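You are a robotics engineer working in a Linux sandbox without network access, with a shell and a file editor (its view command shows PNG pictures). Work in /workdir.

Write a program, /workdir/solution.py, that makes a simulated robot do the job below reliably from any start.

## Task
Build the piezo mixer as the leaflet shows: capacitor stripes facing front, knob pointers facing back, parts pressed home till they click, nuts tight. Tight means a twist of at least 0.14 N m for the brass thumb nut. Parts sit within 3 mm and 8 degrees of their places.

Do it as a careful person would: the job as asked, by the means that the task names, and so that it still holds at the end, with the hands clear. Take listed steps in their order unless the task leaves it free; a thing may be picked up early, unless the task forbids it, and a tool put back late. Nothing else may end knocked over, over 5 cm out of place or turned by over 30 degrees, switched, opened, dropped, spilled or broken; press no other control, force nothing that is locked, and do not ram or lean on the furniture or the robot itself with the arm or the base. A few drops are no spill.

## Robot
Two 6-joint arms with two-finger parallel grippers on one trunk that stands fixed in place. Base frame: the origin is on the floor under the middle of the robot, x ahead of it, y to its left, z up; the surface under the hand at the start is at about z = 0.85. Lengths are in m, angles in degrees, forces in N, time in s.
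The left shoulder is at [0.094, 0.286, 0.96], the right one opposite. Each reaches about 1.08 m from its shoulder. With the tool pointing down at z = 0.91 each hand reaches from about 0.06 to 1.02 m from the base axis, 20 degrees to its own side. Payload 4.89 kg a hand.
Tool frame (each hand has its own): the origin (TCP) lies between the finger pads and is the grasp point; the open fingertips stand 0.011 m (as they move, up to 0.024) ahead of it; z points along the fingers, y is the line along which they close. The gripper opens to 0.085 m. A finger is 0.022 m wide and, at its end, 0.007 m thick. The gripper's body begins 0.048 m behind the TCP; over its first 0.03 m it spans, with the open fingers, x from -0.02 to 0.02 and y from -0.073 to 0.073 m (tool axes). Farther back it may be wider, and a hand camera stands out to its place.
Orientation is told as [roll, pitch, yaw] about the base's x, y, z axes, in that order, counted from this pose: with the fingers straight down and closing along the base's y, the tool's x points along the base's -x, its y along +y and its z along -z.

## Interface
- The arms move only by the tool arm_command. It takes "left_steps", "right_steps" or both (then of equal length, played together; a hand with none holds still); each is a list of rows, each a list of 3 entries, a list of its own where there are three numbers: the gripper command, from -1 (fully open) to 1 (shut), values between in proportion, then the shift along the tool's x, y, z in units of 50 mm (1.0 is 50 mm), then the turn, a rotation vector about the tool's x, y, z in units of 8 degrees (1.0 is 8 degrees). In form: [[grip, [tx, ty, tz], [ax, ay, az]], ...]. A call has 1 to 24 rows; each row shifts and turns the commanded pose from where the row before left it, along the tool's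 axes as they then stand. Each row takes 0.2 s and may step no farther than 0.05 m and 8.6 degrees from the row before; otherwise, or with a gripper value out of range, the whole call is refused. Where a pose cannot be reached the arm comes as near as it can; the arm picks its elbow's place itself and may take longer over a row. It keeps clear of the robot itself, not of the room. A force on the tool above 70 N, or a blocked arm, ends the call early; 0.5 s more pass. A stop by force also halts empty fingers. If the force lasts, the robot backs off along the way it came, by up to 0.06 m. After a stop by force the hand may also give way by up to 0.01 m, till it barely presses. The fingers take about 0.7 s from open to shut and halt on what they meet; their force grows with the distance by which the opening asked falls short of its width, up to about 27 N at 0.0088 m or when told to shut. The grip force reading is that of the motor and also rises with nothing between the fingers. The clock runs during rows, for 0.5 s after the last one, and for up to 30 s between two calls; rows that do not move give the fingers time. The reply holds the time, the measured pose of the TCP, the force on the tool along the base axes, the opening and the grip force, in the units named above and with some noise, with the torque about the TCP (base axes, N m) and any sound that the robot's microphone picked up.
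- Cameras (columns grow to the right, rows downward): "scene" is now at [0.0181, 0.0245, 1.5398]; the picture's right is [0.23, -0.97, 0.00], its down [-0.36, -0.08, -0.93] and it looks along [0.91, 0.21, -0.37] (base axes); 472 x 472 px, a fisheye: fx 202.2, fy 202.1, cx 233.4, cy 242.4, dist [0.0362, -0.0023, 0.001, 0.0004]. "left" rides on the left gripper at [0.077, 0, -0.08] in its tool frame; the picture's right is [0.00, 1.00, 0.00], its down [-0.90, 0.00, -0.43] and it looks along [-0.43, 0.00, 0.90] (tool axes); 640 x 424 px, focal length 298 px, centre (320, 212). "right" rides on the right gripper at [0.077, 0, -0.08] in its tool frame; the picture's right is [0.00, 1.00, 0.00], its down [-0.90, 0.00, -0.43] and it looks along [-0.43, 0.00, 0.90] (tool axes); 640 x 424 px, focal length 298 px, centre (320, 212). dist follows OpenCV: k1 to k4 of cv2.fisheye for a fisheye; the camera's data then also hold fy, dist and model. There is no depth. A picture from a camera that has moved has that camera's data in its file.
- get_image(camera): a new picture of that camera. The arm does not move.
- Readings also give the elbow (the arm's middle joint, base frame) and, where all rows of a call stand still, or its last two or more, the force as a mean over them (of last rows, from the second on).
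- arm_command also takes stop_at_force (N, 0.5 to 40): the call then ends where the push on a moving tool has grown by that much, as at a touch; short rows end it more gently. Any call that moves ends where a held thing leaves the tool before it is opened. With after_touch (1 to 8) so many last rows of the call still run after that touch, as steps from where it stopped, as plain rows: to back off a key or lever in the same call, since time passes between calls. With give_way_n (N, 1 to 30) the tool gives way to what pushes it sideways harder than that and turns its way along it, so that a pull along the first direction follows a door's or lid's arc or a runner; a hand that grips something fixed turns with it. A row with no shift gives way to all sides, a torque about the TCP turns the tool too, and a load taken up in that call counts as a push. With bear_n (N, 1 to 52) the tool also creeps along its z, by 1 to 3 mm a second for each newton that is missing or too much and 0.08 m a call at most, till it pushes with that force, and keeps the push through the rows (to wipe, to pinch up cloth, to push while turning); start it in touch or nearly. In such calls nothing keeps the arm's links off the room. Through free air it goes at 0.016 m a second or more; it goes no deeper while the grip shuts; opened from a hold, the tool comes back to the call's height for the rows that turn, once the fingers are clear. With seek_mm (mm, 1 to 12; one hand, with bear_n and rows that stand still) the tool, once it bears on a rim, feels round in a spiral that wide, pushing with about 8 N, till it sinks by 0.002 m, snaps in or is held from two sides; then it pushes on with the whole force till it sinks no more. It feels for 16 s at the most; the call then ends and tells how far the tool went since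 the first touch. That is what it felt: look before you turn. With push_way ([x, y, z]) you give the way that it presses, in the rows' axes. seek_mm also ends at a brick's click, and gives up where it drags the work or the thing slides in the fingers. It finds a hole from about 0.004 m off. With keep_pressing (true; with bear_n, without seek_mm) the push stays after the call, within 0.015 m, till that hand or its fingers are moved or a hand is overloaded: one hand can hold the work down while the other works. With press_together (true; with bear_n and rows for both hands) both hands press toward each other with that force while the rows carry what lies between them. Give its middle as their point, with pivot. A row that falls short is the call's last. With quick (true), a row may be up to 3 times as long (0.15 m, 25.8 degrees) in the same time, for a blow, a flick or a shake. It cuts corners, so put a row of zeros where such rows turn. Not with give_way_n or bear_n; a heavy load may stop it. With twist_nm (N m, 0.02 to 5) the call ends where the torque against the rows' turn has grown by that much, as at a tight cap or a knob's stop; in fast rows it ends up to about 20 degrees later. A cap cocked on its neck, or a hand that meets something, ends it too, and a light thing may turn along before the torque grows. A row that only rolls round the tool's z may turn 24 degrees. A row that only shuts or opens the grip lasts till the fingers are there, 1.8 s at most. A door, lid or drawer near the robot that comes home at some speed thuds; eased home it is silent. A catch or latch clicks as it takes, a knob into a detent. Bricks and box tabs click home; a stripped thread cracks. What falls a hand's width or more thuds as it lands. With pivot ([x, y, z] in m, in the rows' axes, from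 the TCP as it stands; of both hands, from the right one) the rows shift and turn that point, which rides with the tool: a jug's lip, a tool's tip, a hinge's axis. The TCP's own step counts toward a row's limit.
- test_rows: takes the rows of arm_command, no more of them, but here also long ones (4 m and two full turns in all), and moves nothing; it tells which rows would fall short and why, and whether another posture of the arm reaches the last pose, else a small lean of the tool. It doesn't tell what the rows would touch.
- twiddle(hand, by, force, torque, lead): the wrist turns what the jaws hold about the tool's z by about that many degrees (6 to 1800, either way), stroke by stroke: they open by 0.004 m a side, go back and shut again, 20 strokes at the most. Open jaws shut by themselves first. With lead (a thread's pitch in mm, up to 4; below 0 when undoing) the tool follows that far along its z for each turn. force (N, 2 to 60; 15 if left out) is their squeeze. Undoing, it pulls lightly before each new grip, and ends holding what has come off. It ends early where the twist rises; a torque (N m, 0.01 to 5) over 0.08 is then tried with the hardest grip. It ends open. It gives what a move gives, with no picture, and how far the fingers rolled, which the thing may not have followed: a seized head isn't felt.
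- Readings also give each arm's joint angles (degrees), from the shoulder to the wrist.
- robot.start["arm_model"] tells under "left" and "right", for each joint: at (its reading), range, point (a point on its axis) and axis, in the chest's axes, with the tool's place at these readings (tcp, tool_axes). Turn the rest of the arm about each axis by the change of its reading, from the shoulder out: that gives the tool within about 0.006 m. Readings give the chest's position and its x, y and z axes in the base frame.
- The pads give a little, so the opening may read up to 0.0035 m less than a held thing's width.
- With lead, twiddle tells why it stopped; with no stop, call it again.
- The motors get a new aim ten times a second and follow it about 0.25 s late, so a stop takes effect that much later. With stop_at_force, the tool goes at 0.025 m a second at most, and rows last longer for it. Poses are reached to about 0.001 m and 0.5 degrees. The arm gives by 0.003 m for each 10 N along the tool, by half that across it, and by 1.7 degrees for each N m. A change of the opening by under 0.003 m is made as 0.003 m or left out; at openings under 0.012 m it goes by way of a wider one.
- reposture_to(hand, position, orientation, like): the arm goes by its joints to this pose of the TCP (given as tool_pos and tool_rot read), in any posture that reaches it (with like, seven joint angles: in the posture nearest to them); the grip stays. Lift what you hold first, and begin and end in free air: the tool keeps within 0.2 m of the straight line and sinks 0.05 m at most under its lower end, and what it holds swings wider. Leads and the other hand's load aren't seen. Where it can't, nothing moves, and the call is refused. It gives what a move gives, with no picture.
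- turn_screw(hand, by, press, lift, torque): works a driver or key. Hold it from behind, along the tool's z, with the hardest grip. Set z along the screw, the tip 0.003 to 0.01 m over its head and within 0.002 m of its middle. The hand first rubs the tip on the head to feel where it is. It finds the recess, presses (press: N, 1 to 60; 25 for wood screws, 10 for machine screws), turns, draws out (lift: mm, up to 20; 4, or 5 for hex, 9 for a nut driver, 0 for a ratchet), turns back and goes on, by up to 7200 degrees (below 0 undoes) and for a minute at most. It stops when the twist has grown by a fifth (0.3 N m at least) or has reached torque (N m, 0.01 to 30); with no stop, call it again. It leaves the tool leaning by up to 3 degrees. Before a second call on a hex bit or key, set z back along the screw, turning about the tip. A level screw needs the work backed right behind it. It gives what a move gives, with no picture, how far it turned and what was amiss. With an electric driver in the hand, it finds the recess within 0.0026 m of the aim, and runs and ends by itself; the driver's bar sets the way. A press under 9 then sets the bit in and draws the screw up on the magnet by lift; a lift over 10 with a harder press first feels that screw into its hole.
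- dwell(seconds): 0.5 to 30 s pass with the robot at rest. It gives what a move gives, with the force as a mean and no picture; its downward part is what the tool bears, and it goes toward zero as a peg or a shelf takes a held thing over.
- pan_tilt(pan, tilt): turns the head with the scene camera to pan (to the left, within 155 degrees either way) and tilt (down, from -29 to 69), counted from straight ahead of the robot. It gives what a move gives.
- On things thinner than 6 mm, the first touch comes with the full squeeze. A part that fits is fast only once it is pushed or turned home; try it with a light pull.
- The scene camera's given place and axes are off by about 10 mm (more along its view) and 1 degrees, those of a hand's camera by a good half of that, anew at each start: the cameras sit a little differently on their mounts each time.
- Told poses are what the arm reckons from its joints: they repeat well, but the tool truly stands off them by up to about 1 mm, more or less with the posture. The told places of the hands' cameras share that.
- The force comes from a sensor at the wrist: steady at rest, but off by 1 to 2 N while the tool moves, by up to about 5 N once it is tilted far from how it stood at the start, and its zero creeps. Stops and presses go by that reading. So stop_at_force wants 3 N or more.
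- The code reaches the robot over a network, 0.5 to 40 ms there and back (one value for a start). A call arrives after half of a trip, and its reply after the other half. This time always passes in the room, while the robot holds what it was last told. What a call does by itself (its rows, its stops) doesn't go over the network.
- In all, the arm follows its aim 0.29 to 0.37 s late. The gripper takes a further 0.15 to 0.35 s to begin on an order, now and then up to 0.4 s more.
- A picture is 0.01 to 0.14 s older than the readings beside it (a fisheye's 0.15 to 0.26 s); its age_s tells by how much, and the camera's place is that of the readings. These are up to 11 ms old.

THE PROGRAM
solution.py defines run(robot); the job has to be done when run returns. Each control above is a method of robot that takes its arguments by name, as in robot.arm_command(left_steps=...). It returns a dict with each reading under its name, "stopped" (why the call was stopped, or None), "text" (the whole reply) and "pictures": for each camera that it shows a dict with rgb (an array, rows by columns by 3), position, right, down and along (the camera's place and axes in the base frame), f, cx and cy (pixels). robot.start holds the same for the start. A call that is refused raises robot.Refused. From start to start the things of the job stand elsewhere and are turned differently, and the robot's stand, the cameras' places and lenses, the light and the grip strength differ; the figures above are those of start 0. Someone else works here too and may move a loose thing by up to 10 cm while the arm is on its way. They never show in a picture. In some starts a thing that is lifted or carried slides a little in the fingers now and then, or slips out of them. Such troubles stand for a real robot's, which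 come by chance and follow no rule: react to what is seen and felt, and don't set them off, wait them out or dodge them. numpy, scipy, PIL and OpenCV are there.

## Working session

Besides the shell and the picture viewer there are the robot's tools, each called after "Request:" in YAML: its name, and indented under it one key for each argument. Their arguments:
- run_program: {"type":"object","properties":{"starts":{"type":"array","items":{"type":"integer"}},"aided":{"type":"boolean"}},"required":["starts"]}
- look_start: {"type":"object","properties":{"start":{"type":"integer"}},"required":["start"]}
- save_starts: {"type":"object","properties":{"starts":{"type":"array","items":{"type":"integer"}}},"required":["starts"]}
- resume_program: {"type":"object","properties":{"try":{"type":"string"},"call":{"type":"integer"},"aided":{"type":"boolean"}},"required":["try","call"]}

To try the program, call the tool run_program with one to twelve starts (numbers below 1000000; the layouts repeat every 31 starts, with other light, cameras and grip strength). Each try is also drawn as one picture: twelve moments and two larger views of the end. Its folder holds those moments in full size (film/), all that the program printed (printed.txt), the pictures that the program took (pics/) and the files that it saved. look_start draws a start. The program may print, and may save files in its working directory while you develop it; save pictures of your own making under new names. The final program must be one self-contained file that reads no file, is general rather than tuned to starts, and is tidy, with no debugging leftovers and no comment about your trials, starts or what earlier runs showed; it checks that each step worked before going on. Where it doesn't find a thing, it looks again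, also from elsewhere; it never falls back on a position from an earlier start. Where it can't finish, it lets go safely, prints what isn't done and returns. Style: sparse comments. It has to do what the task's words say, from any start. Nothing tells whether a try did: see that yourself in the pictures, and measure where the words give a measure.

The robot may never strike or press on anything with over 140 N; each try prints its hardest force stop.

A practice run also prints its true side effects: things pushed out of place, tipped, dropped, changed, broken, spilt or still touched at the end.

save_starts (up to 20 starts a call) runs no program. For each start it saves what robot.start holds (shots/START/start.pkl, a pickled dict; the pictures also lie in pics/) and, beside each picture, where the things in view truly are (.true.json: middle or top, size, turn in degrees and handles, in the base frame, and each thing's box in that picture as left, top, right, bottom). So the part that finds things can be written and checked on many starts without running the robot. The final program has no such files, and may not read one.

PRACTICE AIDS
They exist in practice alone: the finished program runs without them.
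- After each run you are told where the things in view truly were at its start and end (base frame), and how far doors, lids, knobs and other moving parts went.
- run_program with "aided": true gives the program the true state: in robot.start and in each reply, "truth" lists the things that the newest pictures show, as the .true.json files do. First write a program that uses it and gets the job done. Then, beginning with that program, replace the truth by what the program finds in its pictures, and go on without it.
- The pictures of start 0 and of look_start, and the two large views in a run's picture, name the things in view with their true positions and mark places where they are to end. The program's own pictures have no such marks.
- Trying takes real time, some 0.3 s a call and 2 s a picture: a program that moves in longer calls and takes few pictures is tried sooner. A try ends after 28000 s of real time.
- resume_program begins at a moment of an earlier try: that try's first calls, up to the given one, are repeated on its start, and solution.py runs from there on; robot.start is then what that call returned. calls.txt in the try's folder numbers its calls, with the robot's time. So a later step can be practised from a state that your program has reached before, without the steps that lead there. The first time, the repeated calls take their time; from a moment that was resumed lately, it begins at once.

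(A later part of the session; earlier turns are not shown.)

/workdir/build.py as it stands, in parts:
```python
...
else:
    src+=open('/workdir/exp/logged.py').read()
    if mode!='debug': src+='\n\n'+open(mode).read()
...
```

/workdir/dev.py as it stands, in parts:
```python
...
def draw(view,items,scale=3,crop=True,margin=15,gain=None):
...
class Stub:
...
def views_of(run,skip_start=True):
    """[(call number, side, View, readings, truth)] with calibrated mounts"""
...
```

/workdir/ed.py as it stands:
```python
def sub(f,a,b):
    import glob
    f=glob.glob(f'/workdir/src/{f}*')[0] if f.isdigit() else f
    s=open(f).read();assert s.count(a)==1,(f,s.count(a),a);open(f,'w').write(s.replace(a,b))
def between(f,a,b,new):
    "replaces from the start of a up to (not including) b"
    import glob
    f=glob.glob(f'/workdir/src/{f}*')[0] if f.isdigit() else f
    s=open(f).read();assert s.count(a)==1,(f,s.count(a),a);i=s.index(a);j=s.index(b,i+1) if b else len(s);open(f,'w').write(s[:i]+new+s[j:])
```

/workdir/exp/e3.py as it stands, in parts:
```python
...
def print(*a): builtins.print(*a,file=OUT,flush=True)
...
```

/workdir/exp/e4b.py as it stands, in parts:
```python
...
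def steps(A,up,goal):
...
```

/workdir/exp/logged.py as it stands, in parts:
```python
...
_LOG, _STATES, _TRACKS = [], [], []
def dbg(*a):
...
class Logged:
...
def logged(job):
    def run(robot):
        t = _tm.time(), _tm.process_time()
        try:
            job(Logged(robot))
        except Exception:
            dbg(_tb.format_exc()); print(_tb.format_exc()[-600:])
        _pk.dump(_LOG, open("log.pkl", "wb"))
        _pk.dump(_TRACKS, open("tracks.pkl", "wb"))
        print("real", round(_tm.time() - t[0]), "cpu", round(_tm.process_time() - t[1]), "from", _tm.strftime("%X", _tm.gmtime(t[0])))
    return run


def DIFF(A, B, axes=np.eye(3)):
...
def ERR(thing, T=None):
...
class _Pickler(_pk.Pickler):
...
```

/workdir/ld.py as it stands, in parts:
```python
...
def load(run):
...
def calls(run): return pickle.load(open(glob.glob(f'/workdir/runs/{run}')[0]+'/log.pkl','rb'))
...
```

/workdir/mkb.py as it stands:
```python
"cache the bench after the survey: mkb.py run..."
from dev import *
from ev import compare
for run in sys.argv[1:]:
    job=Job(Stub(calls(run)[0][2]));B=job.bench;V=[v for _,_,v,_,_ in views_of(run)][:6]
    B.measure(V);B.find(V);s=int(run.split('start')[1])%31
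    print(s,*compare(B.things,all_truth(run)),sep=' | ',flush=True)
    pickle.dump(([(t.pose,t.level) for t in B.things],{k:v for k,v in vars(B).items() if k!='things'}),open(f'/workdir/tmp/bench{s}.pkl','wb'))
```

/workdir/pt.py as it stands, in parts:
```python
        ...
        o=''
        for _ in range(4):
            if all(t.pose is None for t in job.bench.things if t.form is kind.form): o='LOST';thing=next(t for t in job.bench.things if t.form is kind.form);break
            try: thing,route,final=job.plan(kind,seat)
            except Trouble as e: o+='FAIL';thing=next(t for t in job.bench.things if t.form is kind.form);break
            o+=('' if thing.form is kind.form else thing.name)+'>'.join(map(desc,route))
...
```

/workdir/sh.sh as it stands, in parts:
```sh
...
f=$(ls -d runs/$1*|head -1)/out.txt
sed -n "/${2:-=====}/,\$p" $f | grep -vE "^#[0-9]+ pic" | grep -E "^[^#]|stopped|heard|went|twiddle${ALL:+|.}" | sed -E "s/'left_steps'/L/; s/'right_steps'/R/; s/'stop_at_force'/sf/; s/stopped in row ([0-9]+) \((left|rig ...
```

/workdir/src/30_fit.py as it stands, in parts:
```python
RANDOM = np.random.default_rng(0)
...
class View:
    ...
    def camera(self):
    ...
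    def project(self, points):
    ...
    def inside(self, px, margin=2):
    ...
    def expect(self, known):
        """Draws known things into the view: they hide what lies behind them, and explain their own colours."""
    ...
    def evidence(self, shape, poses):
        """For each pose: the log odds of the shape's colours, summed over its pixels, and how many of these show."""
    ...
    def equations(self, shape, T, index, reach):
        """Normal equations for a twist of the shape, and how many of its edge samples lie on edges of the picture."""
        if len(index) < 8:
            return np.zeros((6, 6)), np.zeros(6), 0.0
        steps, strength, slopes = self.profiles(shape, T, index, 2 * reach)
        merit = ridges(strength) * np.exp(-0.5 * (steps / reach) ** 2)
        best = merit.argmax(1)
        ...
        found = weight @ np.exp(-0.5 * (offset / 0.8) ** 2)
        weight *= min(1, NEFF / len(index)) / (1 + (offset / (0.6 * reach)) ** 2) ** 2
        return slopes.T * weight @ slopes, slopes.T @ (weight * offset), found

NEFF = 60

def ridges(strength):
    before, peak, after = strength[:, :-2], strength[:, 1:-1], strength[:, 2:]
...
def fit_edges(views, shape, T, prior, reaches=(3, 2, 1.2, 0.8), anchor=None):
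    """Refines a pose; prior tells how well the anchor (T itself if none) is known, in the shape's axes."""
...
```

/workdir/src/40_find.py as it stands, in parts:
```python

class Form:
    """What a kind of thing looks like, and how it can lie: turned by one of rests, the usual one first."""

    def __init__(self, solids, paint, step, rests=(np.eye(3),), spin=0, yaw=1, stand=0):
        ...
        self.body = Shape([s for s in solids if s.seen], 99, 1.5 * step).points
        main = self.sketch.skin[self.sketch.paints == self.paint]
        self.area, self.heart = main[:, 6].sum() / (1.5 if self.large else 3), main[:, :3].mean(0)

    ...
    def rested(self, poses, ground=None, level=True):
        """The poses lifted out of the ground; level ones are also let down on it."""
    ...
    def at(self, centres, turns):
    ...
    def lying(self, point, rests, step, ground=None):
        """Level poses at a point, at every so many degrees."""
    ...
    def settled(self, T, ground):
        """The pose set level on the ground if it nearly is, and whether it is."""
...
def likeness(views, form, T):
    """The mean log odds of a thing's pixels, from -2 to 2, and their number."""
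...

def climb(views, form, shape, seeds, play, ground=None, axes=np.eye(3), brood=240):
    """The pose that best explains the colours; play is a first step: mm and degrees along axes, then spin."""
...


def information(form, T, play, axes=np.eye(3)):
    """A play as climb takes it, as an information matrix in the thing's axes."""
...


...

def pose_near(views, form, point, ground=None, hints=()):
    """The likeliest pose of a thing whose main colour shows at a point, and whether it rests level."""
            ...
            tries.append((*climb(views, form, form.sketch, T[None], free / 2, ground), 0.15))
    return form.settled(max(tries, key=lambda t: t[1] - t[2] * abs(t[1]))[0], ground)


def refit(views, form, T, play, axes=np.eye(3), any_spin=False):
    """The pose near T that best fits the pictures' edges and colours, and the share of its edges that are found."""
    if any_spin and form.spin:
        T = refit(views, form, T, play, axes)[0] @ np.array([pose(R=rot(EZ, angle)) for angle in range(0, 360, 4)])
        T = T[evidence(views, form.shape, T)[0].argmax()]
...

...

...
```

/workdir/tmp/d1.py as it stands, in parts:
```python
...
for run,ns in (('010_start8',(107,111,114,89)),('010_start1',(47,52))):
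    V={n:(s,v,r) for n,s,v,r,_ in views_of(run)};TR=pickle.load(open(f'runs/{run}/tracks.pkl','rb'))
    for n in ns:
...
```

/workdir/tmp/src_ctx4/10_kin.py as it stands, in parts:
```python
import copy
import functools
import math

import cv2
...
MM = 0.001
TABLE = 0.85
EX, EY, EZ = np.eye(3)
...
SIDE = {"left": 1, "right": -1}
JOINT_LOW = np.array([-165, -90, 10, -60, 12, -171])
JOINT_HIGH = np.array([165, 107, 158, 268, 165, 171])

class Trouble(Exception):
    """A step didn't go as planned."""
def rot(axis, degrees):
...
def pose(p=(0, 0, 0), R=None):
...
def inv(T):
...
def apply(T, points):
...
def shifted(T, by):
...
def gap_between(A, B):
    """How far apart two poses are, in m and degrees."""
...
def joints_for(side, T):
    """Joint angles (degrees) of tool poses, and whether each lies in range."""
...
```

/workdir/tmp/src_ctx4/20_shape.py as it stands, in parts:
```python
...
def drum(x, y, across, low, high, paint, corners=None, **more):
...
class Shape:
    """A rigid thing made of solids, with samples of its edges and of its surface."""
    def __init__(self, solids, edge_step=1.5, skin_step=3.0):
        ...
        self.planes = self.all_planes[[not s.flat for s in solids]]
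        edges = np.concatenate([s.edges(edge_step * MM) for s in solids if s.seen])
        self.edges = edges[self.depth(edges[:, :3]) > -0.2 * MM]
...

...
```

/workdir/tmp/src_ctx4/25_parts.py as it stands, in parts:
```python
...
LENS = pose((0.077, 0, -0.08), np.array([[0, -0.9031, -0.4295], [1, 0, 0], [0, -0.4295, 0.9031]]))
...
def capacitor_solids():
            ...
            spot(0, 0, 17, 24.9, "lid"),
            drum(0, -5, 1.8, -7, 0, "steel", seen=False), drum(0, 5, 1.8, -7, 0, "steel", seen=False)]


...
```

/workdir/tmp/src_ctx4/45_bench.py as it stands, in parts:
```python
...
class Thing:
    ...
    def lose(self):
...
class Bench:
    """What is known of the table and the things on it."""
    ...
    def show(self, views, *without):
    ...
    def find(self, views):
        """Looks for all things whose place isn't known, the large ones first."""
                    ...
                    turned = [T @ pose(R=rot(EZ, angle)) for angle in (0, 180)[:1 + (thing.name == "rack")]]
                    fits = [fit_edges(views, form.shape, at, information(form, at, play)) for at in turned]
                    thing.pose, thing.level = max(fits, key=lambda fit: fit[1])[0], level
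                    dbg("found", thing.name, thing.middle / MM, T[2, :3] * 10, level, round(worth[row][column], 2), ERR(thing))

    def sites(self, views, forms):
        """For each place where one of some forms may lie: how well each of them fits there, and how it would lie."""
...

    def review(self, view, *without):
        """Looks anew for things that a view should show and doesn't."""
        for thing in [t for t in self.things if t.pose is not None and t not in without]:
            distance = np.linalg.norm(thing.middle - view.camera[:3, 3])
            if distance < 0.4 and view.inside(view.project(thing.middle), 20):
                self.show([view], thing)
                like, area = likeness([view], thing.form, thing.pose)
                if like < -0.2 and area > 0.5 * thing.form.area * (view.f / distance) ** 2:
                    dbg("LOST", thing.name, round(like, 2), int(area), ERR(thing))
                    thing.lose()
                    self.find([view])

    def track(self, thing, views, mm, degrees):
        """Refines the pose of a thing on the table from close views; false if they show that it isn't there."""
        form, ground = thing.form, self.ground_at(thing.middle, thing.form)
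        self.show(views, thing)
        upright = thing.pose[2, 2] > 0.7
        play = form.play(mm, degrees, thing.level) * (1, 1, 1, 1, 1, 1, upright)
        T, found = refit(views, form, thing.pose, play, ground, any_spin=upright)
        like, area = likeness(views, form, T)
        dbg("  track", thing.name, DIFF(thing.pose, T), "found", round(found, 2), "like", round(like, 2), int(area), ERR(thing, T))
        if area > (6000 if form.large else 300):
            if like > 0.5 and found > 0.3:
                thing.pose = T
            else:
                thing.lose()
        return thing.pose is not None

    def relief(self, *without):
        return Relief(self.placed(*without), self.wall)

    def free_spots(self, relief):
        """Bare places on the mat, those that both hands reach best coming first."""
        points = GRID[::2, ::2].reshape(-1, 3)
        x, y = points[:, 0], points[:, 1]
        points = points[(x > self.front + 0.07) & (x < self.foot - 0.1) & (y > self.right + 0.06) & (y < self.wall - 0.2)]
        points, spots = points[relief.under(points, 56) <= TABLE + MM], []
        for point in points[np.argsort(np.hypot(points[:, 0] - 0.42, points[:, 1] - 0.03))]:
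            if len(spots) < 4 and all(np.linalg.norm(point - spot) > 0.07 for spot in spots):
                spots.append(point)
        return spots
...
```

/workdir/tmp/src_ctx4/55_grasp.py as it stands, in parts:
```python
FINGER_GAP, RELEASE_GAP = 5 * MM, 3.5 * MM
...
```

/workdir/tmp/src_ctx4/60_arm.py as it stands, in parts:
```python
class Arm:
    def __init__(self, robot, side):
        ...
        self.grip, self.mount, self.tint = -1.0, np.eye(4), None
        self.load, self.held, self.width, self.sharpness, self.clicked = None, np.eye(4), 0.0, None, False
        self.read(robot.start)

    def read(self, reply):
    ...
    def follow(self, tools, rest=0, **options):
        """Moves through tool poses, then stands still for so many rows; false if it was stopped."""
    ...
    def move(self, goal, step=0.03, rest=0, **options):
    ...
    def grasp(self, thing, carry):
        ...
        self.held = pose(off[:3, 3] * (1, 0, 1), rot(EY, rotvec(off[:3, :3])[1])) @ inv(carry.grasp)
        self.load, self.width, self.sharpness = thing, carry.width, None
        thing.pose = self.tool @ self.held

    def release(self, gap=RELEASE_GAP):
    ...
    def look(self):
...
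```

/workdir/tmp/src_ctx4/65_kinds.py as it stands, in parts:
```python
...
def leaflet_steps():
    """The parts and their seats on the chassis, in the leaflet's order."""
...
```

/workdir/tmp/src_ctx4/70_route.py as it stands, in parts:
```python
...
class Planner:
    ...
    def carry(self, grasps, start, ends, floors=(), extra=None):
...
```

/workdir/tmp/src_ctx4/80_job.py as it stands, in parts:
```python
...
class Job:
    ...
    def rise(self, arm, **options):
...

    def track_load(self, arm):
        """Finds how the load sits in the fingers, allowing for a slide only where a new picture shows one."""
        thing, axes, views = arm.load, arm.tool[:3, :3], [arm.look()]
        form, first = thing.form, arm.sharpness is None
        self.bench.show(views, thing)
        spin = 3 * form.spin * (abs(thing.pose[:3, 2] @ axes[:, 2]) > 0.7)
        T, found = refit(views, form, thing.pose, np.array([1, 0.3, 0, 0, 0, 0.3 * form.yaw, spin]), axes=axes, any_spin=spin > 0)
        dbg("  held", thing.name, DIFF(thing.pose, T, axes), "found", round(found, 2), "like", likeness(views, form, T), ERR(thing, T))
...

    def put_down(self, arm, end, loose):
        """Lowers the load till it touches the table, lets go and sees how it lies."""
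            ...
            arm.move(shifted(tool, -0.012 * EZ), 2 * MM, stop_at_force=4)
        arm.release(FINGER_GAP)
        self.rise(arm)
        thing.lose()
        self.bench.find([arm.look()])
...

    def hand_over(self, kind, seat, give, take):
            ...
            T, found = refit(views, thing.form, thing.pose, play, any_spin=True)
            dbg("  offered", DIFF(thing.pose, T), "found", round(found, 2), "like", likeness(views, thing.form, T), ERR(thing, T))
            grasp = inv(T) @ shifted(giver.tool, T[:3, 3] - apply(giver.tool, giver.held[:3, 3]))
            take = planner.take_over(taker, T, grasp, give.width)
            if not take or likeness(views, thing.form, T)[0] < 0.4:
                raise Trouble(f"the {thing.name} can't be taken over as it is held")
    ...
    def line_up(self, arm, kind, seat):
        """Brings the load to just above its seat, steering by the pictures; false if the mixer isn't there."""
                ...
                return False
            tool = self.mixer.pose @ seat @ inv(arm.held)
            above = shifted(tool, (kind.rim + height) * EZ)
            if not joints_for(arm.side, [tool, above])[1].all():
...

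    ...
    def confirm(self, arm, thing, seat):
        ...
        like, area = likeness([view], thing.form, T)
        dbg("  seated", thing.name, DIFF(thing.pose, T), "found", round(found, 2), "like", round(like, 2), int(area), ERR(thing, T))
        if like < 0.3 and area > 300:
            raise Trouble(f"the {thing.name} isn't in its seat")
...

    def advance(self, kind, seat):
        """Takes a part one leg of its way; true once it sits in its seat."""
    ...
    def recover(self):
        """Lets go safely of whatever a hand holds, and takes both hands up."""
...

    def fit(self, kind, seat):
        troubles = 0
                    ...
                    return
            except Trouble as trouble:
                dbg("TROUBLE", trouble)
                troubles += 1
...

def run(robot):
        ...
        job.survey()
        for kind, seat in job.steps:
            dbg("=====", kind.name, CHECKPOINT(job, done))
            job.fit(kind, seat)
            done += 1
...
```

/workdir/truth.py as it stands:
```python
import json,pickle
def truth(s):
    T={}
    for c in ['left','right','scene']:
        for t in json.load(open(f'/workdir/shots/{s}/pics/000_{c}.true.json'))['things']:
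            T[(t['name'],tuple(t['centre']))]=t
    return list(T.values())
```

```bash
cd /workdir && tail -22 runs/010_start1/out.txt | sed -E "s/'left_steps'/L/; s/'right_steps'/R/; s/'stop_at_force'/sf/; s/ +/ /g" | cut -c1-150; echo; W=150 ./sh.sh 010_start8 "^#204 " 40 | grep -E "TROUBLE|plan|found cap|stopped|went|LOST"
```

```text
#146 t278.3 r1.7 {L: 6} p[0.3988, 0.0307, 1.0655] F[0.3, -0.1, -1.0] w84.9 g0.1
#147 pic left r0.8
found capacitor [420.3 31.6 866. ] [ 0. -0. -10.] True 1.66 E[ 0.3 2.6 -0. ] tilt 180/180 yaw 65.3
plan capacitor False [('right', np.float64(5.8), array([ 0. , 11.2, -3.7, -0. , -4.2, 9.1]))]
#148 t287.6 r7.9 {L: 24} p[0.4457, 0.3276, 1.3005] F[0.2, -0.2, -0.1] w84.9 g0.1
#149 t289.5 r2.4 {L: 6} p[0.4023, 0.3802, 1.3495] F[0.1, -0.2, 0.4] w84.9 g0.2
#150 t293.0 r3.5 {R: 14} p[0.421, 0.0203, 0.9716] F[-0.8, 0.4, 0.2] w31.3 g0.1
#151 pic right r0.8
 track capacitor [ 2.1 -3.1 0. 0. 0. 3.5] found 0.73 like 1.34 1961 E[ 2.5 -0.6 -0. ] tilt 180/180 yaw -55.1
#152 t296.2 r3.0 {R: 2, sf: 8} p[0.4246, 0.0169, 0.9134] F[-1.0, 0.4, 0.6] w31.3 g0.0
#153 pic right r0.8
 track capacitor [-0.1 0. -0. 0. 0. 0.9] found 0.63 like 1.21 3224 E[ 2.3 -0.6 -0.1] tilt 180/180 yaw -53.3
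#154 t298.1 r1.9 {R: 1, sf: 8} p[0.4248, 0.0174, 0.8889] F[-0.9, 0.1, 0.6] w31.3 g0.2
#155 t299.6 r1.5 {R: 4, sf: 6} p[0.4246, 0.0172, 0.8786] F[-0.8, 0.8, 0.4] w31.3 g0.0
#156 t301.0 r1.6 {R: 1} p[0.4246, 0.0172, 0.8785] F[-0.8, 0.8, 0.6] w21.6 g35.1
#157 pic right r0.8
 held capacitor [ -0.9 -1.4 0. -73.3 -0.3 -154.9] found 0.64 like [ 1. 4653.] E[ 1.8 -0.9 0.3] tilt 180/180 yaw 7.7
#158 t302.6 r2.4 {R: 4} p[0.4242, 0.0177, 0.9731] F[-0.5, 0.2, -0.4] w21.6 g35.4
#159 t308.1 r8.5 {R: 24} p[0.2474, -0.1786, 1.0701] F[0.9, 0.1, 1.7] w21.6 g34.5
#160 t310.2 r3.9 {R: 23} p[0.2874, -0.1614, 1.1374] F[1.5, -0.7, 2.1] w21.6 g34.7 right hand out of reach, approached as far as the arm can: row 7 (ro
TROUBLE the arm didn't get to its goal
#161 t311.8 r2.2 {L: 1, sf: 10} p[0.4024, 0.3801, 1.3692] F[-0.2, -0.3, 0.0] w84.9 g0.0

#211 t346.6 {L: 6, 'bear_n': 27, 'seek_mm': 4} p[0.7689, 0.2671, 0.9176] F[-2.3, 0.4, 8.6] w21.6 g43.8 went: [0.0011, 0.001, -0.0019]
#222 t375.6 {L: 6, 'bear_n': 27, 'seek_mm': 4} p[0.7732, 0.2634, 0.9178] F[-0.1, -2.9, 6.4] w21.6 g44.0 went: [-0.0007, -0.0013, -0.0025]
TROUBLE the cap sits askew in the fingers
found cap [442.4 79.8 866 ] [0 0 -10] True 1.8 E[-1.6 -0.2 0 ] tilt 180/180 yaw -72.2
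found cap [443 79.7 866 ] [0 0 -10] True 1.62 E[-1 -0.3 0 ] tilt 180/180 yaw 16.4
plan cap False [('right', (6.0), ([0 , 12.7, -3.6, 0 , -5 , 8.7]))]
found cap [819.3 212.2 878.5] [-9.1 2.8 3 ] False 1.09 E[377.3 209.2 17.5] tilt 73/90 yaw -77.7
plan cap False [('right', (5.9), ([0 , 12.7, -3.6, 0 , -5 , 8.7]))]
found cap [441.8 4.9 860.8] [-0.6 10 0 ] True 1.81 E[-0.2 1.9 -0.2] tilt 90/90 yaw 18.7
found cap [439.1 6.6 865.9] [0 0 -10] True 1.45 E[-2.9 3.6 4.9] tilt 180/90 yaw -63.7
plan cap False [('left', (6.0), ([0 , 12.7, -3.6, 0 , -5 , 8.7]))]
```

```bash
cd /workdir && export OMP_NUM_THREADS=1 PYTHONPATH=/workdir:$PYTHONPATH; grep -h "out of reach" runs/0{09,10}*/out.txt | sed -E 's/.*(hand out of reach)/\1/' | cut -c1-420; cat > tmp/d2.py <<'EOF'
from dev import *
C=calls('010_start1');a=Arm(Stub(C[0][2]),'right')
for n in (159,160):
    last=[r for _,_,r in C[:n] if 'right_tool_pos' in r][-1];a.read(last);T=a.tool;print(a.joints)
    for i,row in enumerate(C[n][1]['right_steps']):
        T=T@pose(np.array(row[1])*.05,rot(np.array(row[2]),8))
        if i%3==0: print(n,i,joints_for('right',T)[0][0].round(0),T[:3,3].round(2))
    a.read(C[n][2]);print(a.joints)
EOF
python tmp/d2.py
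```

```text
hand out of reach, approached as far as the arm can: row 7 (row 7: the arm would meet the robot's body; short by 0.014 m and 5.0 degrees)
[ 26.    7.6 113.4 128.3  65.8 -72.6]
159 0 [ 27.   5. 112. 120.  68. -73.] [0.4  0.   0.99]
159 3 [ 29.   6. 110. 106.  74. -74.] [ 0.36 -0.02  0.96]
159 6 [ 31.   9. 107.  94.  79. -76.] [ 0.33 -0.05  0.95]
159 9 [ 34.  12. 105.  82.  85. -77.] [ 0.29 -0.08  0.95]
159 12 [ 36.  15. 102.  69.  91. -78.] [ 0.27 -0.11  0.96]
159 15 [ 38.  18.  99.  57.  97. -80.] [ 0.25 -0.14  0.98]
159 18 [ 40.  21.  97.  45. 103. -81.] [ 0.24 -0.16  1.01]
159 21 [ 43.  24.  94.  33. 108. -82.] [ 0.24 -0.18  1.04]
[ 44.3  26.1  92.1  24.7 112.3 -83.2]
[ 44.3  26.1  92.1  24.7 112.3 -83.2]
160 0 [ 45.  27.  91.  21. 114. -84.] [ 0.25 -0.18  1.08]
160 3 [ 47.  30.  89.   9. 120. -85.] [ 0.27 -0.17  1.12]
160 6 [ 50.  33.  86.  -4. 126. -86.] [ 0.3  -0.15  1.15]
160 9 [ 52.  36.  83. -16. 132. -88.] [ 0.32 -0.13  1.17]
160 12 [ 54.  39.  81. -28. 137. -89.] [ 0.35 -0.09  1.18]
160 15 [ 56.  42.  78. -40. 143. -90.] [ 0.38 -0.05  1.18]
160 18 [ 59.  46.  76. -51. 149. -91.] [ 0.4  -0.01  1.16]
160 21 [ 61.  53.  73. -60. 155. -93.] [0.41 0.04 1.1 ]
[ 48.8  32.3  87.1   0.3 123.8 -85.8]
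```

```bash
cd /workdir && cat build.py && python - <<'EOF'
from ed import *
sub('10','JOINT_LOW = np.array([-165, -90, 10, -60, 12, -171])\nJOINT_HIGH = np.array([165, 107, 158, 268, 165, 171])','JOINT_LOW = np.array([-165, -90, 10, 15, 20, -171])\nJOINT_HIGH = np.array([165, 107, 158, 240, 160, 171])')
sub('30','min(1, NEFF / len(index))','min(1, 60 / len(index))')
sub('30','\nNEFF = 60\n','\n')
# finding
between('40','def climb(','def information','''def climb(views, form, seeds, play, ground=None):
    """The pose that best explains the colours, and its log odds; play gives the first steps, as Form.play does."""
    poses, value = seeds, evidence(views, form.sketch, seeds)[0]
    for keep, scale in ((24, 1), (16, 0.8), (10, 0.6), (6, 0.4), (3, 0.3), (2, 0.2), (1, 0.12), (1, 0.07)):
        best = np.argsort(-value)[:keep]
        poses, value = poses[best], value[best]
        parents = np.repeat(poses, 240 // keep, 0)
        noise = RANDOM.standard_normal((len(parents), 7)) * play * scale
        turn, spin = (Rotation.from_rotvec(v, degrees=True).as_matrix() for v in (noise[:, 3:6], noise[:, 6:] * EZ))
        centres = parents[:, :3, :3] @ form.middle + parents[:, :3, 3] + MM * noise[:, :3]
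        children = form.at(centres, turn @ parents[:, :3, :3] @ spin)
        if ground is not None:
            children = form.rested(children, ground, level=play[2] == 0)
        values = np.c_[value, evidence(views, form.sketch, children)[0].reshape(len(poses), -1)]
        family = np.concatenate([poses[:, None], children.reshape(len(poses), -1, 4, 4)], 1)
        poses, value = family[np.arange(len(poses)), values.argmax(1)], values.max(1)
    return poses[0], value[0]


''')
between('40','def pose_near(','def refit','''def pose_near(views, form, point, ground=None):
    """The likeliest pose of a thing whose main colour shows at a point, and whether it rests level."""
    step = 0.2 * form.radius / MM
    flat, free = form.play(step, 10, True) * (1, 1, 0, 0, 0, 1, 1), form.play(step, 12, False)
    tries = []
    for rank, (_, rests) in enumerate(itertools.groupby(form.rests, lambda rest: round(rest[2, 2]))):
        seeds = form.lying(point, list(rests), 20)
        seeds = form.rested(shifted(seeds, seeds[:, :3, :3] @ (form.middle - form.heart)), ground)
        tries.append((*climb(views, form, seeds, flat, ground), 0.06 * rank))
    if ground is not None:
        tumbled = form.at(point + RANDOM.normal(0, 3 * MM, (600, 3)), Rotation.random(600, RANDOM).as_matrix())
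        for seeds in (np.array([T for T, _, _ in tries]), form.rested(tumbled, ground, level=False)):
            T, _ = climb(views, form, seeds, free, ground)
            tries.append((*climb(views, form, T[None], free / 2, ground), 0.15))
    T, level = form.settled(max(tries, key=lambda t: t[1] - t[2] * abs(t[1]))[0], ground)
    if form.spin and abs(T[2, 2]) < 0.9:
        heart = form.heart * EZ
        ends = [T @ pose(heart, rot(EX, angle)) @ pose(-heart) @ SPINS[::3] for angle in (0, 180)]
        tries = [climb(views, form, seeds, (flat if level else free) / 2, ground) for seeds in ends]
        T = max((T for T, _ in tries), key=lambda T: evidence(views, form.shape, T)[0, 0])
    return T, level


''')
sub('40','@ np.array([pose(R=rot(EZ, angle)) for angle in range(0, 360, 4)])','@ SPINS')
sub('40','class Form:','SPINS = np.array([pose(R=rot(EZ, angle)) for angle in range(0, 360, 4)])\n\n\nclass Form:')
sub('10','import functools\n','import functools\nimport itertools\n')
sub('45','fits = [fit_edges(views, form.shape, at, information(form, at, play)) for at in turned]','fits = [refit(views, form, at, play) for at in turned]')
between('45','    def review(','    def relief(','''    def review(self, view, *without):
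        """Looks anew for things that a view should show and doesn't, and for those that are missing."""
        for thing in [t for t in self.things if t.pose is not None and t not in without]:
            distance = np.linalg.norm(thing.middle - view.camera[:3, 3])
            if distance < 0.4 and view.inside(view.project(thing.middle), 20):
                self.show([view], thing)
                like, area = likeness([view], thing.form, thing.pose)
                if like < -0.2 and area > 0.5 * thing.form.area * (view.f / distance) ** 2:
                    dbg("DOUBT", thing.name, round(like, 2), int(area), ERR(thing))
                    self.track(thing, [view], 3, 8)
        self.find([view])

    def track(self, thing, views, mm, degrees):
        """Refines the pose of a thing on the table from close views; false if they show that it isn't there."""
        form, upright = thing.form, thing.pose[2, 2] > 0.7
        self.show(views, thing)
        play = form.play(mm, degrees, thing.level) * (1, 1, 1, 1, 1, 1, upright)
        T, found = refit(views, form, thing.pose, play, any_spin=upright)
        like, area = likeness(views, form, T)
        dbg("  track", thing.name, DIFF(thing.pose, T), f"f{found:.2f} l{like:.2f}", int(area), ERR(thing, T))
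        if area > (6000 if form.large else 300):
            if found > 0.3 and found + 0.2 * like > 0.5:
                thing.pose = T
            else:
                thing.lose()
        return thing.pose is not None

    def track_held(self, thing, view):
        """Refines the pose of a thing in the fingers, allowing for a slide only where the view shows one."""
        form, axes = thing.form, (view.told @ inv(LENS))[:3, :3]
        self.show([view], thing)
        standing = abs(thing.pose[:3, 2] @ axes[:, 2]) > 0.7
        T, found = refit([view], form, thing.pose, np.array([0.5, 0.3, 0.2, 0, 0.2, 0.3 * form.yaw, 0]), axes)
        tilt = min(4, 0.2 * 1 / form.radius)
        play = np.array([1.5, 0.3, 3, 0, tilt, 0.3 * form.yaw, 3 * form.spin * standing])
        slid, found_slid = refit([view], form, thing.pose, play, axes, any_spin=standing)
        dbg("  held", thing.name, DIFF(thing.pose, T, axes), f"f{found:.2f} l{likeness([view], form, T)[0]:.2f}", ERR(thing, T))
        distance, angle = gap_between(T, slid)
        if found_slid > found + 0.06 and (distance > 1.2 * MM or angle > 6):
            T, found = slid, found_slid
            dbg("  SLID", thing.name, DIFF(thing.pose, T, axes), f"f{found:.2f} l{likeness([view], form, T)[0]:.2f}", ERR(thing, T))
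        if found + 0.2 * likeness([view], form, T)[0] < 0.3:
            raise Trouble(f"the {thing.name} sits askew in the fingers")
        thing.pose = T

''')
between('80','    def track_load(','    def put_down(','''    def track_load(self, arm):
        view = arm.look()
        self.bench.track_held(arm.load, view)
        arm.held = inv(arm.tool) @ arm.load.pose
        return view

''')
sub('60','self.load, self.held, self.width, self.sharpness, self.clicked = None, np.eye(4), 0.0, None, False','self.load, self.held, self.width, self.clicked = None, np.eye(4), 0.0, False')
sub('60','self.load, self.width, self.sharpness = thing, carry.width, None','self.load, self.width = thing, carry.width')
sub('80','''        arm.release(FINGER_GAP)
        self.rise(arm)''','''        arm.release(FINGER_GAP)
        arm.follow([], rest=5)
        self.rise(arm)''')
sub('80','''            if not take or likeness(views, thing.form, T)[0] < 0.4:''','''            if not take or found + 0.2 * likeness(views, thing.form, T)[0] < 0.45:''')
sub('80','''dbg("  offered", DIFF(thing.pose, T), "found", round(found, 2), "like", likeness(views, thing.form, T), ERR(thing, T))''','''dbg("  offered", DIFF(thing.pose, T), f"f{found:.2f} l{likeness(views, thing.form, T)[0]:.2f}", ERR(thing, T))''')
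sub('80','''            tool = self.mixer.pose @ seat @ inv(arm.held)
            above''','''            seen, _ = refit([view], self.mixer.form, self.mixer.pose, np.array([0.7, 0.7, 1, 0.3, 0.3, 0.3, 0]))
            dbg("  seat6", DIFF(self.mixer.pose @ seat, seen @ seat))
            tool = pose((seen @ seat)[:3, 3], (self.mixer.pose @ seat)[:3, :3]) @ inv(arm.held)
            above''')
sub('80','''        for _ in range(4):
            if self.mixer.pose is None:
                break
            if not self.line_up(arm, kind, seat):''','''        for twist in (0, 0, 5, -5):
            if self.mixer.pose is None:
                break
            if not self.line_up(arm, kind, seat @ pose(R=rot(EZ, twist * (kind.name == "capacitor")))):''')
sub('80','''        dbg("  seated", thing.name, DIFF(thing.pose, T), "found", round(found, 2), "like", round(like, 2), int(area), ERR(thing, T))
        if like < 0.3 and area > 300:''','''        dbg("  seated", thing.name, DIFF(thing.pose, T), f"f{found:.2f} l{like:.2f}", int(area), ERR(thing, T))
        if found + 0.2 * like < 0.25 and area > 300:''')
between('80','    def fit(self','def run(','''    def let_go(self):
        """Sets down whatever a hand still holds, right where it is."""
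        for arm in self.arms:
            if arm.load:
                arm.load = None
                arm.move(shifted(arm.tool, (TABLE - arm.tool[2, 3]) * EZ), 5 * MM, stop_at_force=4)
                arm.release(FINGER_GAP)
                arm.move(shifted(arm.tool, 0.08 * EZ), stop_at_force=15)

    def fit(self, kind, seat):
        troubles = []
        for _ in range(20):
            try:
                if troubles and troubles[-1]:
                    self.recover()
                if self.advance(kind, seat):
                    return
                troubles.append(None)
            except (Trouble, self.robot.Refused) as trouble:
                dbg("TROUBLE", trouble)
                troubles.append(trouble)
                if sum(map(bool, troubles)) > 6:
                    raise Trouble(trouble) from trouble
        raise Trouble(f"the {kind.name} didn't get into its seat")


''')
sub('80','''    except Trouble as trouble:
        print(f"Stopped: {trouble}. Not done:", ", ".join(kind.name for kind, _ in job.steps[done:]))''','''    except (Trouble, robot.Refused) as trouble:
        print(f"Stopped: {trouble}. Not done:", ", ".join(kind.name for kind, _ in job.steps[done:]))
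        job.let_go()''')
sub('80','''        for kind, seat in job.steps:
''','''        for kind, seat in job.steps:
            dbg("", SKIP(done)) if 0 else 0
''') if 0 else 0
EOF
cat >> exp/logged.py <<'EOF'


_RECS = []


def _record(cls, name):
    inner = getattr(cls, name)

    def light(a, twin):
        if isinstance(a, View):
            return ("view", a.n, a.side, a.mount, a.tint, list(a.hands))
        return [light(x, twin) for x in a] if isinstance(a, list) else twin.get(a, a) if isinstance(a, Thing) else a

    def outer(bench, *a):
        b = copy.copy(bench)
        twin = {t: copy.copy(t) for t in bench.things}
        b.things = list(twin.values())
        truth = next((r["truth"] for _, _, r in _LOG[::-1] if r.get("truth")), [])
        _RECS.append((len(_LOG) - 1, name, b, [light(x, twin) for x in a], truth))
        return inner(bench, *a)
    setattr(cls, name, outer)


for _name in ("track", "track_held", "find"):
    _record(Bench, _name)
_view, _job_fit, _job_init = Arm.view, Job.fit, Job.__init__


def _numbered(arm, picture):
    view = _view(arm, picture)
    view.n, view.side = (0 if picture is arm.robot.start["pictures"].get(arm.side) else len(_LOG) - 1), arm.side
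    return view


def _some_steps(job, robot):
    _job_init(job, robot)
    job.steps = [job.steps[i] for i in STEPS]


Arm.view, Job.__init__ = _numbered, _some_steps
EOF
python - <<'EOF'
from ed import *
sub('/workdir/exp/logged.py','''        _pk.dump(_TRACKS, open("tracks.pkl", "wb"))
''','''        _pk.dump(_TRACKS, open("tracks.pkl", "wb"))
        with open("recs.pkl", "wb") as f:
            _Pickler(f).dump(_RECS)
''')
EOF
grep -n "Unpickler" -A8 pt.py mkb.py | head -30; grep -n "climb(\|refit(" src/*.py | cut -c1-150
```

```text
import sys,glob
# build.py final | debug | exp/file.py
mode=sys.argv[1]
src=''.join(open(f).read() for f in sorted(glob.glob('/workdir/src/*.py')))
if mode=='final':
    src=''.join(l for l in src.splitlines(True) if not l.lstrip().startswith('dbg('))
else:
    src+=open('/workdir/exp/logged.py').read()
    if mode!='debug': src+='\n\n'+open(mode).read()
    src+='\n\nrun = logged(run)\n'
compile(src,'s','exec');open('/workdir/solution.py','w').write(src);print(len(src.splitlines()),'lines')
src/40_find.py:72:def climb(views, form, seeds, play, ground=None):
src/40_find.py:128:        tries.append((*climb(views, form, seeds, flat, ground), 0.06 * rank))
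src/40_find.py:132:            T, _ = climb(views, form, seeds, free, ground)
src/40_find.py:133:            tries.append((*climb(views, form, T[None], free / 2, ground), 0.15))
src/40_find.py:138:        tries = [climb(views, form, seeds, (flat if level else free) / 2, ground) for seeds in ends]
src/40_find.py:143:def refit(views, form, T, play, axes=np.eye(3), any_spin=False):
src/40_find.py:146:        T = refit(views, form, T, play, axes)[0] @ SPINS
src/45_bench.py:95:                    fits = [refit(views, form, at, play) for at in turned]
src/45_bench.py:137:        T, found = refit(views, form, thing.pose, play, any_spin=upright)
src/45_bench.py:152:        T, found = refit([view], form, thing.pose, np.array([0.5, 0.3, 0.2, 0, 0.2, 0.3 * form.yaw, 0]), axes)
src/45_bench.py:155:        slid, found_slid = refit([view], form, thing.pose, play, axes, any_spin=standing)
src/80_job.py:205:            T, found = refit(views, thing.form, thing.pose, play, any_spin=True)
src/80_job.py:233:            seen, _ = refit([view], self.mixer.form, self.mixer.pose, np.array([0.7, 0.7, 1, 0.3, 0.3, 0.3, 0]))
src/80_job.py:332:        T, found = refit([view], thing.form, thing.pose, thing.form.play(1, 3, True))
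```

```bash
cd /workdir && export OMP_NUM_THREADS=1 PYTHONPATH=/workdir:$PYTHONPATH; python - <<'EOF'
from ed import *
sub('/workdir/build.py',"    src+=open('/workdir/exp/logged.py').read()","    src+=open('/workdir/exp/logged.py').read()+f'\\nSTEPS = np.r_[{sys.argv[2] if len(sys.argv)>2 else \"0:18\"}]\\n'")
EOF
cat > tmp/d2.py <<'EOF'
from dev import *
STEPS=leaflet_steps();FORM={k.name:k.form for k,_ in STEPS};f=FORM['capacitor']
for run,sets in (('010_start8',((97,),(99,102),(122,),(124,127))),('010_start1',None)):
    V={n:(v,t) for n,s,v,r,t in views_of(run)}
    if sets is None:
        TR=pickle.load(open(f'runs/{run}/tracks.pkl','rb'));ns=sorted(V);sets={tuple(ns[ns.index(n)-1:ns.index(n)+1]) for n,nm,T,t in TR if nm=='capacitor' and t['tilt']==90 and 80<n<100 and n in V}
    for ns in sets:
        views=[V[n][0] for n in ns]
        for v in views: v.expect([])
        for t in V[ns[-1]][1]:
            if 'capac' in t['name'] and t['tilt']==90 and all(v.inside(v.project(t['centre'])) for v in views):
                t0=time.time();T,l=pose_near(views,f,np.array(t['centre'])+(.003,-.002,0));T,q=refit(views,f,T,f.play(2,3,l))
                print(ns,((apply(T,f.middle)-t['centre'])/MM).round(1),T[:3,2].round(2),'truth yaw',t['yaw'],round(q,2),f'{time.time()-t0:.1f}s')
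EOF
python tmp/d2.py; cat mkb.py; cat ev.py | head -40
```

```text
(97,) [-3.4 -0.7 -0.3] [-0.01  1.    0.  ] truth yaw -71.0 0.84 0.1s
(99, 102) [-1.7  5.3 -0.5] [ 0.01 -1.   -0.  ] truth yaw -71.0 0.47 0.2s
(122,) [-3.3 -1.3 -0.4] [0.02 1.   0.  ] truth yaw 70.0 0.71 0.1s
(122,) [-2.6 -2.7 -0.4] [-0.02  1.    0.  ] truth yaw -71.0 0.68 0.1s
(124, 127) [-2.3 -1.6 -0.4] [0.01 1.   0.  ] truth yaw 70.0 0.53 0.2s
(124, 127) [-1.6 -3.3 -0.4] [-0.02  1.   -0.  ] truth yaw -71.0 0.61 0.2s
(92, 96) [-4.2 -2.3 -0.6] [0.9  0.43 0.  ] truth yaw -122.0 0.54 0.2s
(96, 98) [-4.2 -3.1 -0.4] [ 0.92  0.4  -0.  ] truth yaw -122.0 0.74 0.2s
(89, 92) [-5.4 -0.7 -0.4] [0.92 0.4  0.  ] truth yaw -122.0 0.69 0.2s
"cache the bench after the survey: mkb.py run..."
from dev import *
from ev import compare
for run in sys.argv[1:]:
    job=Job(Stub(calls(run)[0][2]));B=job.bench;V=[v for _,_,v,_,_ in views_of(run)][:6]
    B.measure(V);B.find(V);s=int(run.split('start')[1])%31
    print(s,*compare(B.things,all_truth(run)),sep=' | ',flush=True)
    pickle.dump(([(t.pose,t.level) for t in B.things],{k:v for k,v in vars(B).items() if k!='things'}),open(f'/workdir/tmp/bench{s}.pkl','wb'))
from dev import *
import dev
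def compare(things,T):
    out=[]
    for th in things:
        if th.pose is None: out.append(f'{th.name} MISSING');continue
        c=[t for t in T if all(w in t['name'] for w in th.name.split())]
        if not c: continue
        t=min(c,key=lambda t:np.linalg.norm(t['centre']-th.middle));d=(th.middle-t['centre'])/MM
        if np.linalg.norm(d)>30 and th.name in('nut','capacitor') and len({tuple(np.round(x['centre'],2)) for x in c})<(4 if th.name=='nut' else 2): continue
        tilt=np.degrees(np.arccos(np.clip(th.pose[2,2],-1,1)));P=true_pose(t,th.form.shape);yaw=0
        if P is not None and th.name!='nut':
            k=2 if 'card' in th.name else 0;yaw=np.degrees(np.arctan2(np.cross(P[:3,k],th.pose[:3,k])[2],P[:3,k]@th.pose[:3,k]))
            if th.name=='module': yaw=(yaw+45)%90-45
        if np.linalg.norm(d)>4.5 or abs(tilt-t['tilt'])>4 or abs(yaw)>(12 if th.form.spin else 1 if th.form.large else 6) or not th.level and th.name!='panel': out.append(f"{th.name} d{d.round(0)} tilt {tilt:.0f}/{t['tilt']} yaw {yaw:.0f}")
    return out
if __name__=='__main__':
  things=Job(Stub(calls("008_start0")[0][2])).bench.things
  for s in map(int,sys.argv[1:]):
    run=f'008_start{s}';V=[v for _,_,v,_,_ in views_of(run)];t=time.time()
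    for th in things: th.pose=None
    B=Bench(things);B.measure(V);B.find(V)
    print(s,round(time.time()-t),'s front,foot,right,wall',np.array([B.front,B.foot,B.right,B.wall])*1000,'rack yaw',int(rotvec(things[1].pose[:3,:3])[2]),*compare(things,all_truth(run)),sep=' | ')
    pickle.dump(([(th.pose,th.level) for th in things],[V[0].tint,B.front,B.foot,B.right,B.wall]),open(f'tmp/found{s}.pkl','wb'))
```

```bash
cd /workdir && export OMP_NUM_THREADS=1 PYTHONPATH=/workdir:$PYTHONPATH; cat > tmp/d1.py <<'EOF'
from dev import *
from pv import show
STEPS=leaflet_steps();FORM={k.name:k.form for k,_ in STEPS};f=FORM['capacitor'];ims=[]
V={n:(v,t) for n,s,v,r,t in views_of('010_start8')}
for v,_ in V.values(): v.expect([]) if v is V[97][0] or v is V[99][0] or v is V[102][0] else 0
p=[t for t in V[97][1] if 'capac' in t['name'] and t['tilt']==90][0]['centre']
T,l=pose_near([V[97][0]],f,np.array(p));T,q=refit([V[97][0]],f,T,f.play(2,3,l))
for n in (97,99,102):
    v=V[n][0];F,q=refit([v],f,T,f.play(2,3,l));h=f.heart*EZ;G=F@pose(h,rot(EX,180))@pose(-h)@SPINS;G=G[evidence([v],f.shape,G)[0].argmax()]
    print(n,q,likeness([v],f,F),likeness([v],f,G),refit([v],f,G,f.play(2,3,l))[1])
    c=np.rint(v.project(apply(F,f.middle))).astype(int);im=draw(v,[(f.shape,F)],4,crop=False,gain=1.6);ims.append(im[(c[1]-45)*4:(c[1]+45)*4,(c[0]-45)*4:(c[0]+45)*4])
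show(ims)
EOF
python tmp/d1.py
```

```text
97 0.8326986628439744 (np.float32(1.9535849), np.float32(1263.0431)) (np.float32(1.8294208), np.float32(1265.8267)) 0.8223794633014555
99 0.6949260733465042 (np.float32(1.7766203), np.float32(1959.8429)) (np.float32(1.4979675), np.float32(2178.0999)) 0.49645286039090797
102 0.563573039973267 (np.float32(1.1677573), np.float32(2201.5464)) (np.float32(1.3676848), np.float32(2026.0458)) 0.6469905223718682
```

View /workdir/tmp/a.png

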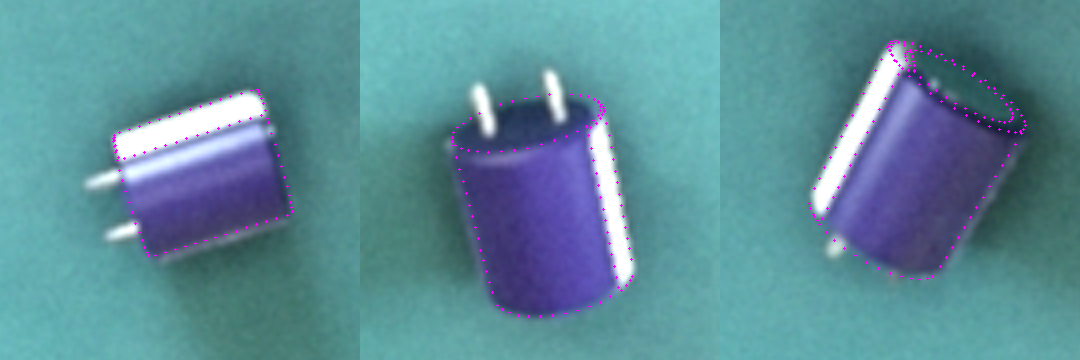

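```bash
cd /workdir && export OMP_NUM_THREADS=1 PYTHONPATH=/workdir:$PYTHONPATH; python - <<'EOF'
from ed import *
between('40','    if form.spin and abs(T[2, 2]) < 0.9:','def refit','''    return T, level


''')
sub('40','''    T, level = form.settled(max(tries, key=lambda t: t[1] - t[2] * abs(t[1]))[0], ground)
    return T, level
''','''    return form.settled(max(tries, key=lambda t: t[1] - t[2] * abs(t[1]))[0], ground)
''')
open('/workdir/src/40_find.py','a').write('''

def right_way_round(views, form, T, play):
    """Refines the pose of a round thing that lies on its side; its small details tell which end is which."""
    fits, heart = [], form.heart * EZ
    for angle in (0, 180):
        at, found = refit(views, form, T @ pose(heart, rot(EX, angle)) @ pose(-heart), play, any_spin=True)
        odds, area = evidence(views, form.details, at @ SPINS)
        best = (evidence(views, form.shape, at @ SPINS)[0] + 3 * odds).argmax()
        fits.append((found + 0.2 * odds[best] / (area[best] + 5), at @ SPINS[best]))
        dbg("  end", f"f{found:.2f} pins {odds[best] / (area[best] + 5):.2f}")
    return max(fits, key=lambda fit: fit[0])[1]
''')
sub('40','''        main = self.sketch''','''        self.details = Shape([s for s in solids if not s.seen], 99, 1) if spin else None
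        main = self.sketch''')
sub('20','for s in solids if s.seen])','for s in [s for s in solids if s.seen] or solids])')
sub('15','''    "lid":''','''    "pin": (0.12, -0.015, 0.35, 0.05, 0, 0.02, 0.15, 0, 0.3),
    "lid":''')
sub('25','drum(0, -5, 1.8, -7, 0, "steel", seen=False), drum(0, 5, 1.8, -7, 0, "steel", seen=False)','drum(0, -5, 1.8, -7, 0, "pin", seen=False), drum(0, 5, 1.8, -7, 0, "pin", seen=False)')
sub('45','''                    thing.pose, thing.level = max(fits, key=lambda fit: fit[1])[0], level
''','''                    thing.pose, thing.level = max(fits, key=lambda fit: fit[1])[0], level
                    if form.spin and abs(T[2, 2]) < 0.9:
                        thing.pose = right_way_round(views, form, thing.pose, play)
''')
EOF
cat > tmp/d2.py <<'EOF'
from dev import *
import dev
STEPS=leaflet_steps();FORM={k.name:k.form for k,_ in STEPS};f=FORM['capacitor'];LOG=[]
dev.__dict__['dbg']=lambda *a:LOG.append(a[1])
for run in ('010_start8','010_start1','010_start0','008_start2','008_start3'):
    V=views_of(run);k=0
    for n,s,v,r,tr in V:
        for t in tr:
            if 'capac' in t['name'] and t['tilt']==90 and v.inside(v.project(t['centre']),20) and r[s+'_gripper_force']<10 and np.linalg.norm(v.camera[:3,3]-t['centre'])<.45 and k<7:
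                v.expect([])
                if v.paint[tuple(np.int32(v.project(t['centre'])[::-1]))]: continue
                LOG.clear();k+=1;T,l=pose_near([v],f,np.array(t['centre'])+(.003,-.002,0));T,q=refit([v],f,T,f.play(2,3,l))
                if abs(T[2,2])<.9: T=right_way_round([v],f,T,f.play(2,3,l))
                print(run[4:],n,f"d{np.linalg.norm(v.camera[:3,3]-t['centre']):.2f}",((apply(T,f.middle)-t['centre'])/MM).round(1),T[:3,2].round(1),*LOG)
EOF
python tmp/d2.py
```

```text
start8 97 d0.20 [-3.3 -0.7 -0.4] [-0.  1.  0.] f0.83 pins 1.57 f0.82 pins -1.57
start8 99 d0.18 [-1.5 -2.2 -0.4] [-0.  1. -0.] f0.68 pins 1.56 f0.58 pins -0.85
start8 102 d0.18 [-4.7  4.   5. ] [-0. -0.  1.]
start8 122 d0.20 [-3.4 -1.3 -0.4] [ 0.  1. -0.] f0.71 pins 1.41 f0.61 pins -0.86
start8 122 d0.22 [-2.7 -2.8 -0.4] [-0.  1.  0.] f0.68 pins 1.21 f0.57 pins -0.27
start8 124 d0.18 [-2.2 -1.8 -0.4] [0. 1. 0.] f0.69 pins 1.48 f0.57 pins -0.98
start8 124 d0.20 [-1.8 -3.4 -0.4] [-0.  1. -0.] f0.69 pins 1.21 f0.55 pins -0.64
start1 87 d0.21 [ 1.3  2.6 -0.4] [-0.9 -0.4 -0. ] f0.82 pins 1.57 f0.80 pins -1.29
start1 89 d0.18 [ 0.6  2.6 -0.5] [-0.9 -0.4 -0. ] f0.74 pins 1.09 f0.74 pins -1.51
start1 92 d0.18 [ 1.4  1.9 -0.4] [-0.9 -0.4  0. ] f0.73 pins -1.42 f0.71 pins -0.49
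start1 96 d0.20 [-4.8 -3.2  4.9] [-0.  0.  1.]
start1 98 d0.15 [-2.6 -2.8  5. ] [-0. -0. -1.]
start0 13 d0.38 [-4.3  0.6  4.9] [0. 0. 1.]
start0 15 d0.25 [ 0.3  0.9 -0.4] [-0.8 -0.5  0. ] f0.65 pins 1.56 f0.61 pins -0.55
start0 17 d0.33 [-0.1  1.5 -0.4] [-0.8 -0.6  0. ] f0.80 pins 1.23 f0.80 pins -0.74
start0 19 d0.25 [-0.   1.5 -0.6] [-0.8 -0.6  0. ] f0.71 pins 1.54 f0.66 pins -0.64
start0 21 d0.32 [ 0.4  0.6 -0.3] [-0.8 -0.6  0. ] f0.76 pins 1.43 f0.76 pins -0.68
start0 23 d0.25 [ 0.   1.4 -0.3] [-0.8 -0.5 -0. ] f0.73 pins 1.56 f0.67 pins -0.54
start0 25 d0.32 [ 0.4  0.4 -0.6] [-0.8 -0.6  0. ] f0.76 pins 1.41 f0.76 pins -0.82
start2 9 d0.36 [-1.3 -3.3 -0.4] [-0.6  0.8 -0. ] f0.62 pins 0.83 f0.70 pins -1.53
start2 11 d0.44 [-3.3 -4.4 -0.4] [-0.5  0.8  0. ] f0.68 pins 0.39 f0.75 pins -1.39
start3 11 d0.36 [ 0.6 -0.1 -0.2] [-0.3  1.   0. ] f0.82 pins 1.37 f0.84 pins -0.82
```

```bash
cd /workdir && export OMP_NUM_THREADS=1 PYTHONPATH=/workdir:$PYTHONPATH; python - <<'EOF'
from ed import *
sub('40','''    return form.settled(max(tries, key=lambda t: t[1] - t[2] * abs(t[1]))[0], ground)
''','''    most, fits = max(abs(value) for _, value, _ in tries) + 1, []
    for T, value, handicap in sorted(tries, key=lambda t: -t[1])[:3]:
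        T, level = form.settled(T, ground)
        T, found = refit(views, form, T, form.play(2, 3, level))
        fits.append((found + value / most - handicap, T, level))
    return max(fits, key=lambda fit: fit[0])[1:]
''')
EOF
python tmp/d2.py | grep -E " (102|92|96|98|13) "; cat evall.sh; time ./evall.sh 2>&1 | cut -c1-260 | sed -E 's/front,foot,right,wall \| \[[^]]*\] \| rack yaw \| -?[0-9]+//'
```

```text
start8 102 d0.18 [-2.2 -1.  -0.4] [-0.  1. -0.] f0.56 pins 0.09 f0.66 pins -1.47
start1 92 d0.18 [ 5.2 -1.6 -0.6] [-0.  1.  0.] f0.27 pins -1.55 f0.27 pins -1.61
start1 96 d0.20 [ 2.3 -0.3 -0.4] [-0.9 -0.4  0. ] f0.73 pins -1.65 f0.76 pins -0.11
start1 98 d0.15 [ 2.1 -0.4 -0.1] [-0.9 -0.4  0. ] f0.70 pins -1.35 f0.74 pins -0.55
start0 13 d0.38 [ 1.5 -0.1 -0.4] [-0.8 -0.5 -0. ] f0.78 pins -0.04 f0.81 pins -1.09
export OMP_NUM_THREADS=1 OPENBLAS_NUM_THREADS=1; (python ev.py 0 1 2 3 4 5 > tmp/o1 2>&1 & python ev.py 6 7 8 9 10 11 > tmp/o2 2>&1; wait); cat tmp/o1 tmp/o2 | sed 's/| s front.*rack yaw |/rack/'
bash: line 133: ./evall.sh: Permission denied
real	0m0.002s
user	0m0.002s
sys	0m0.001s
```

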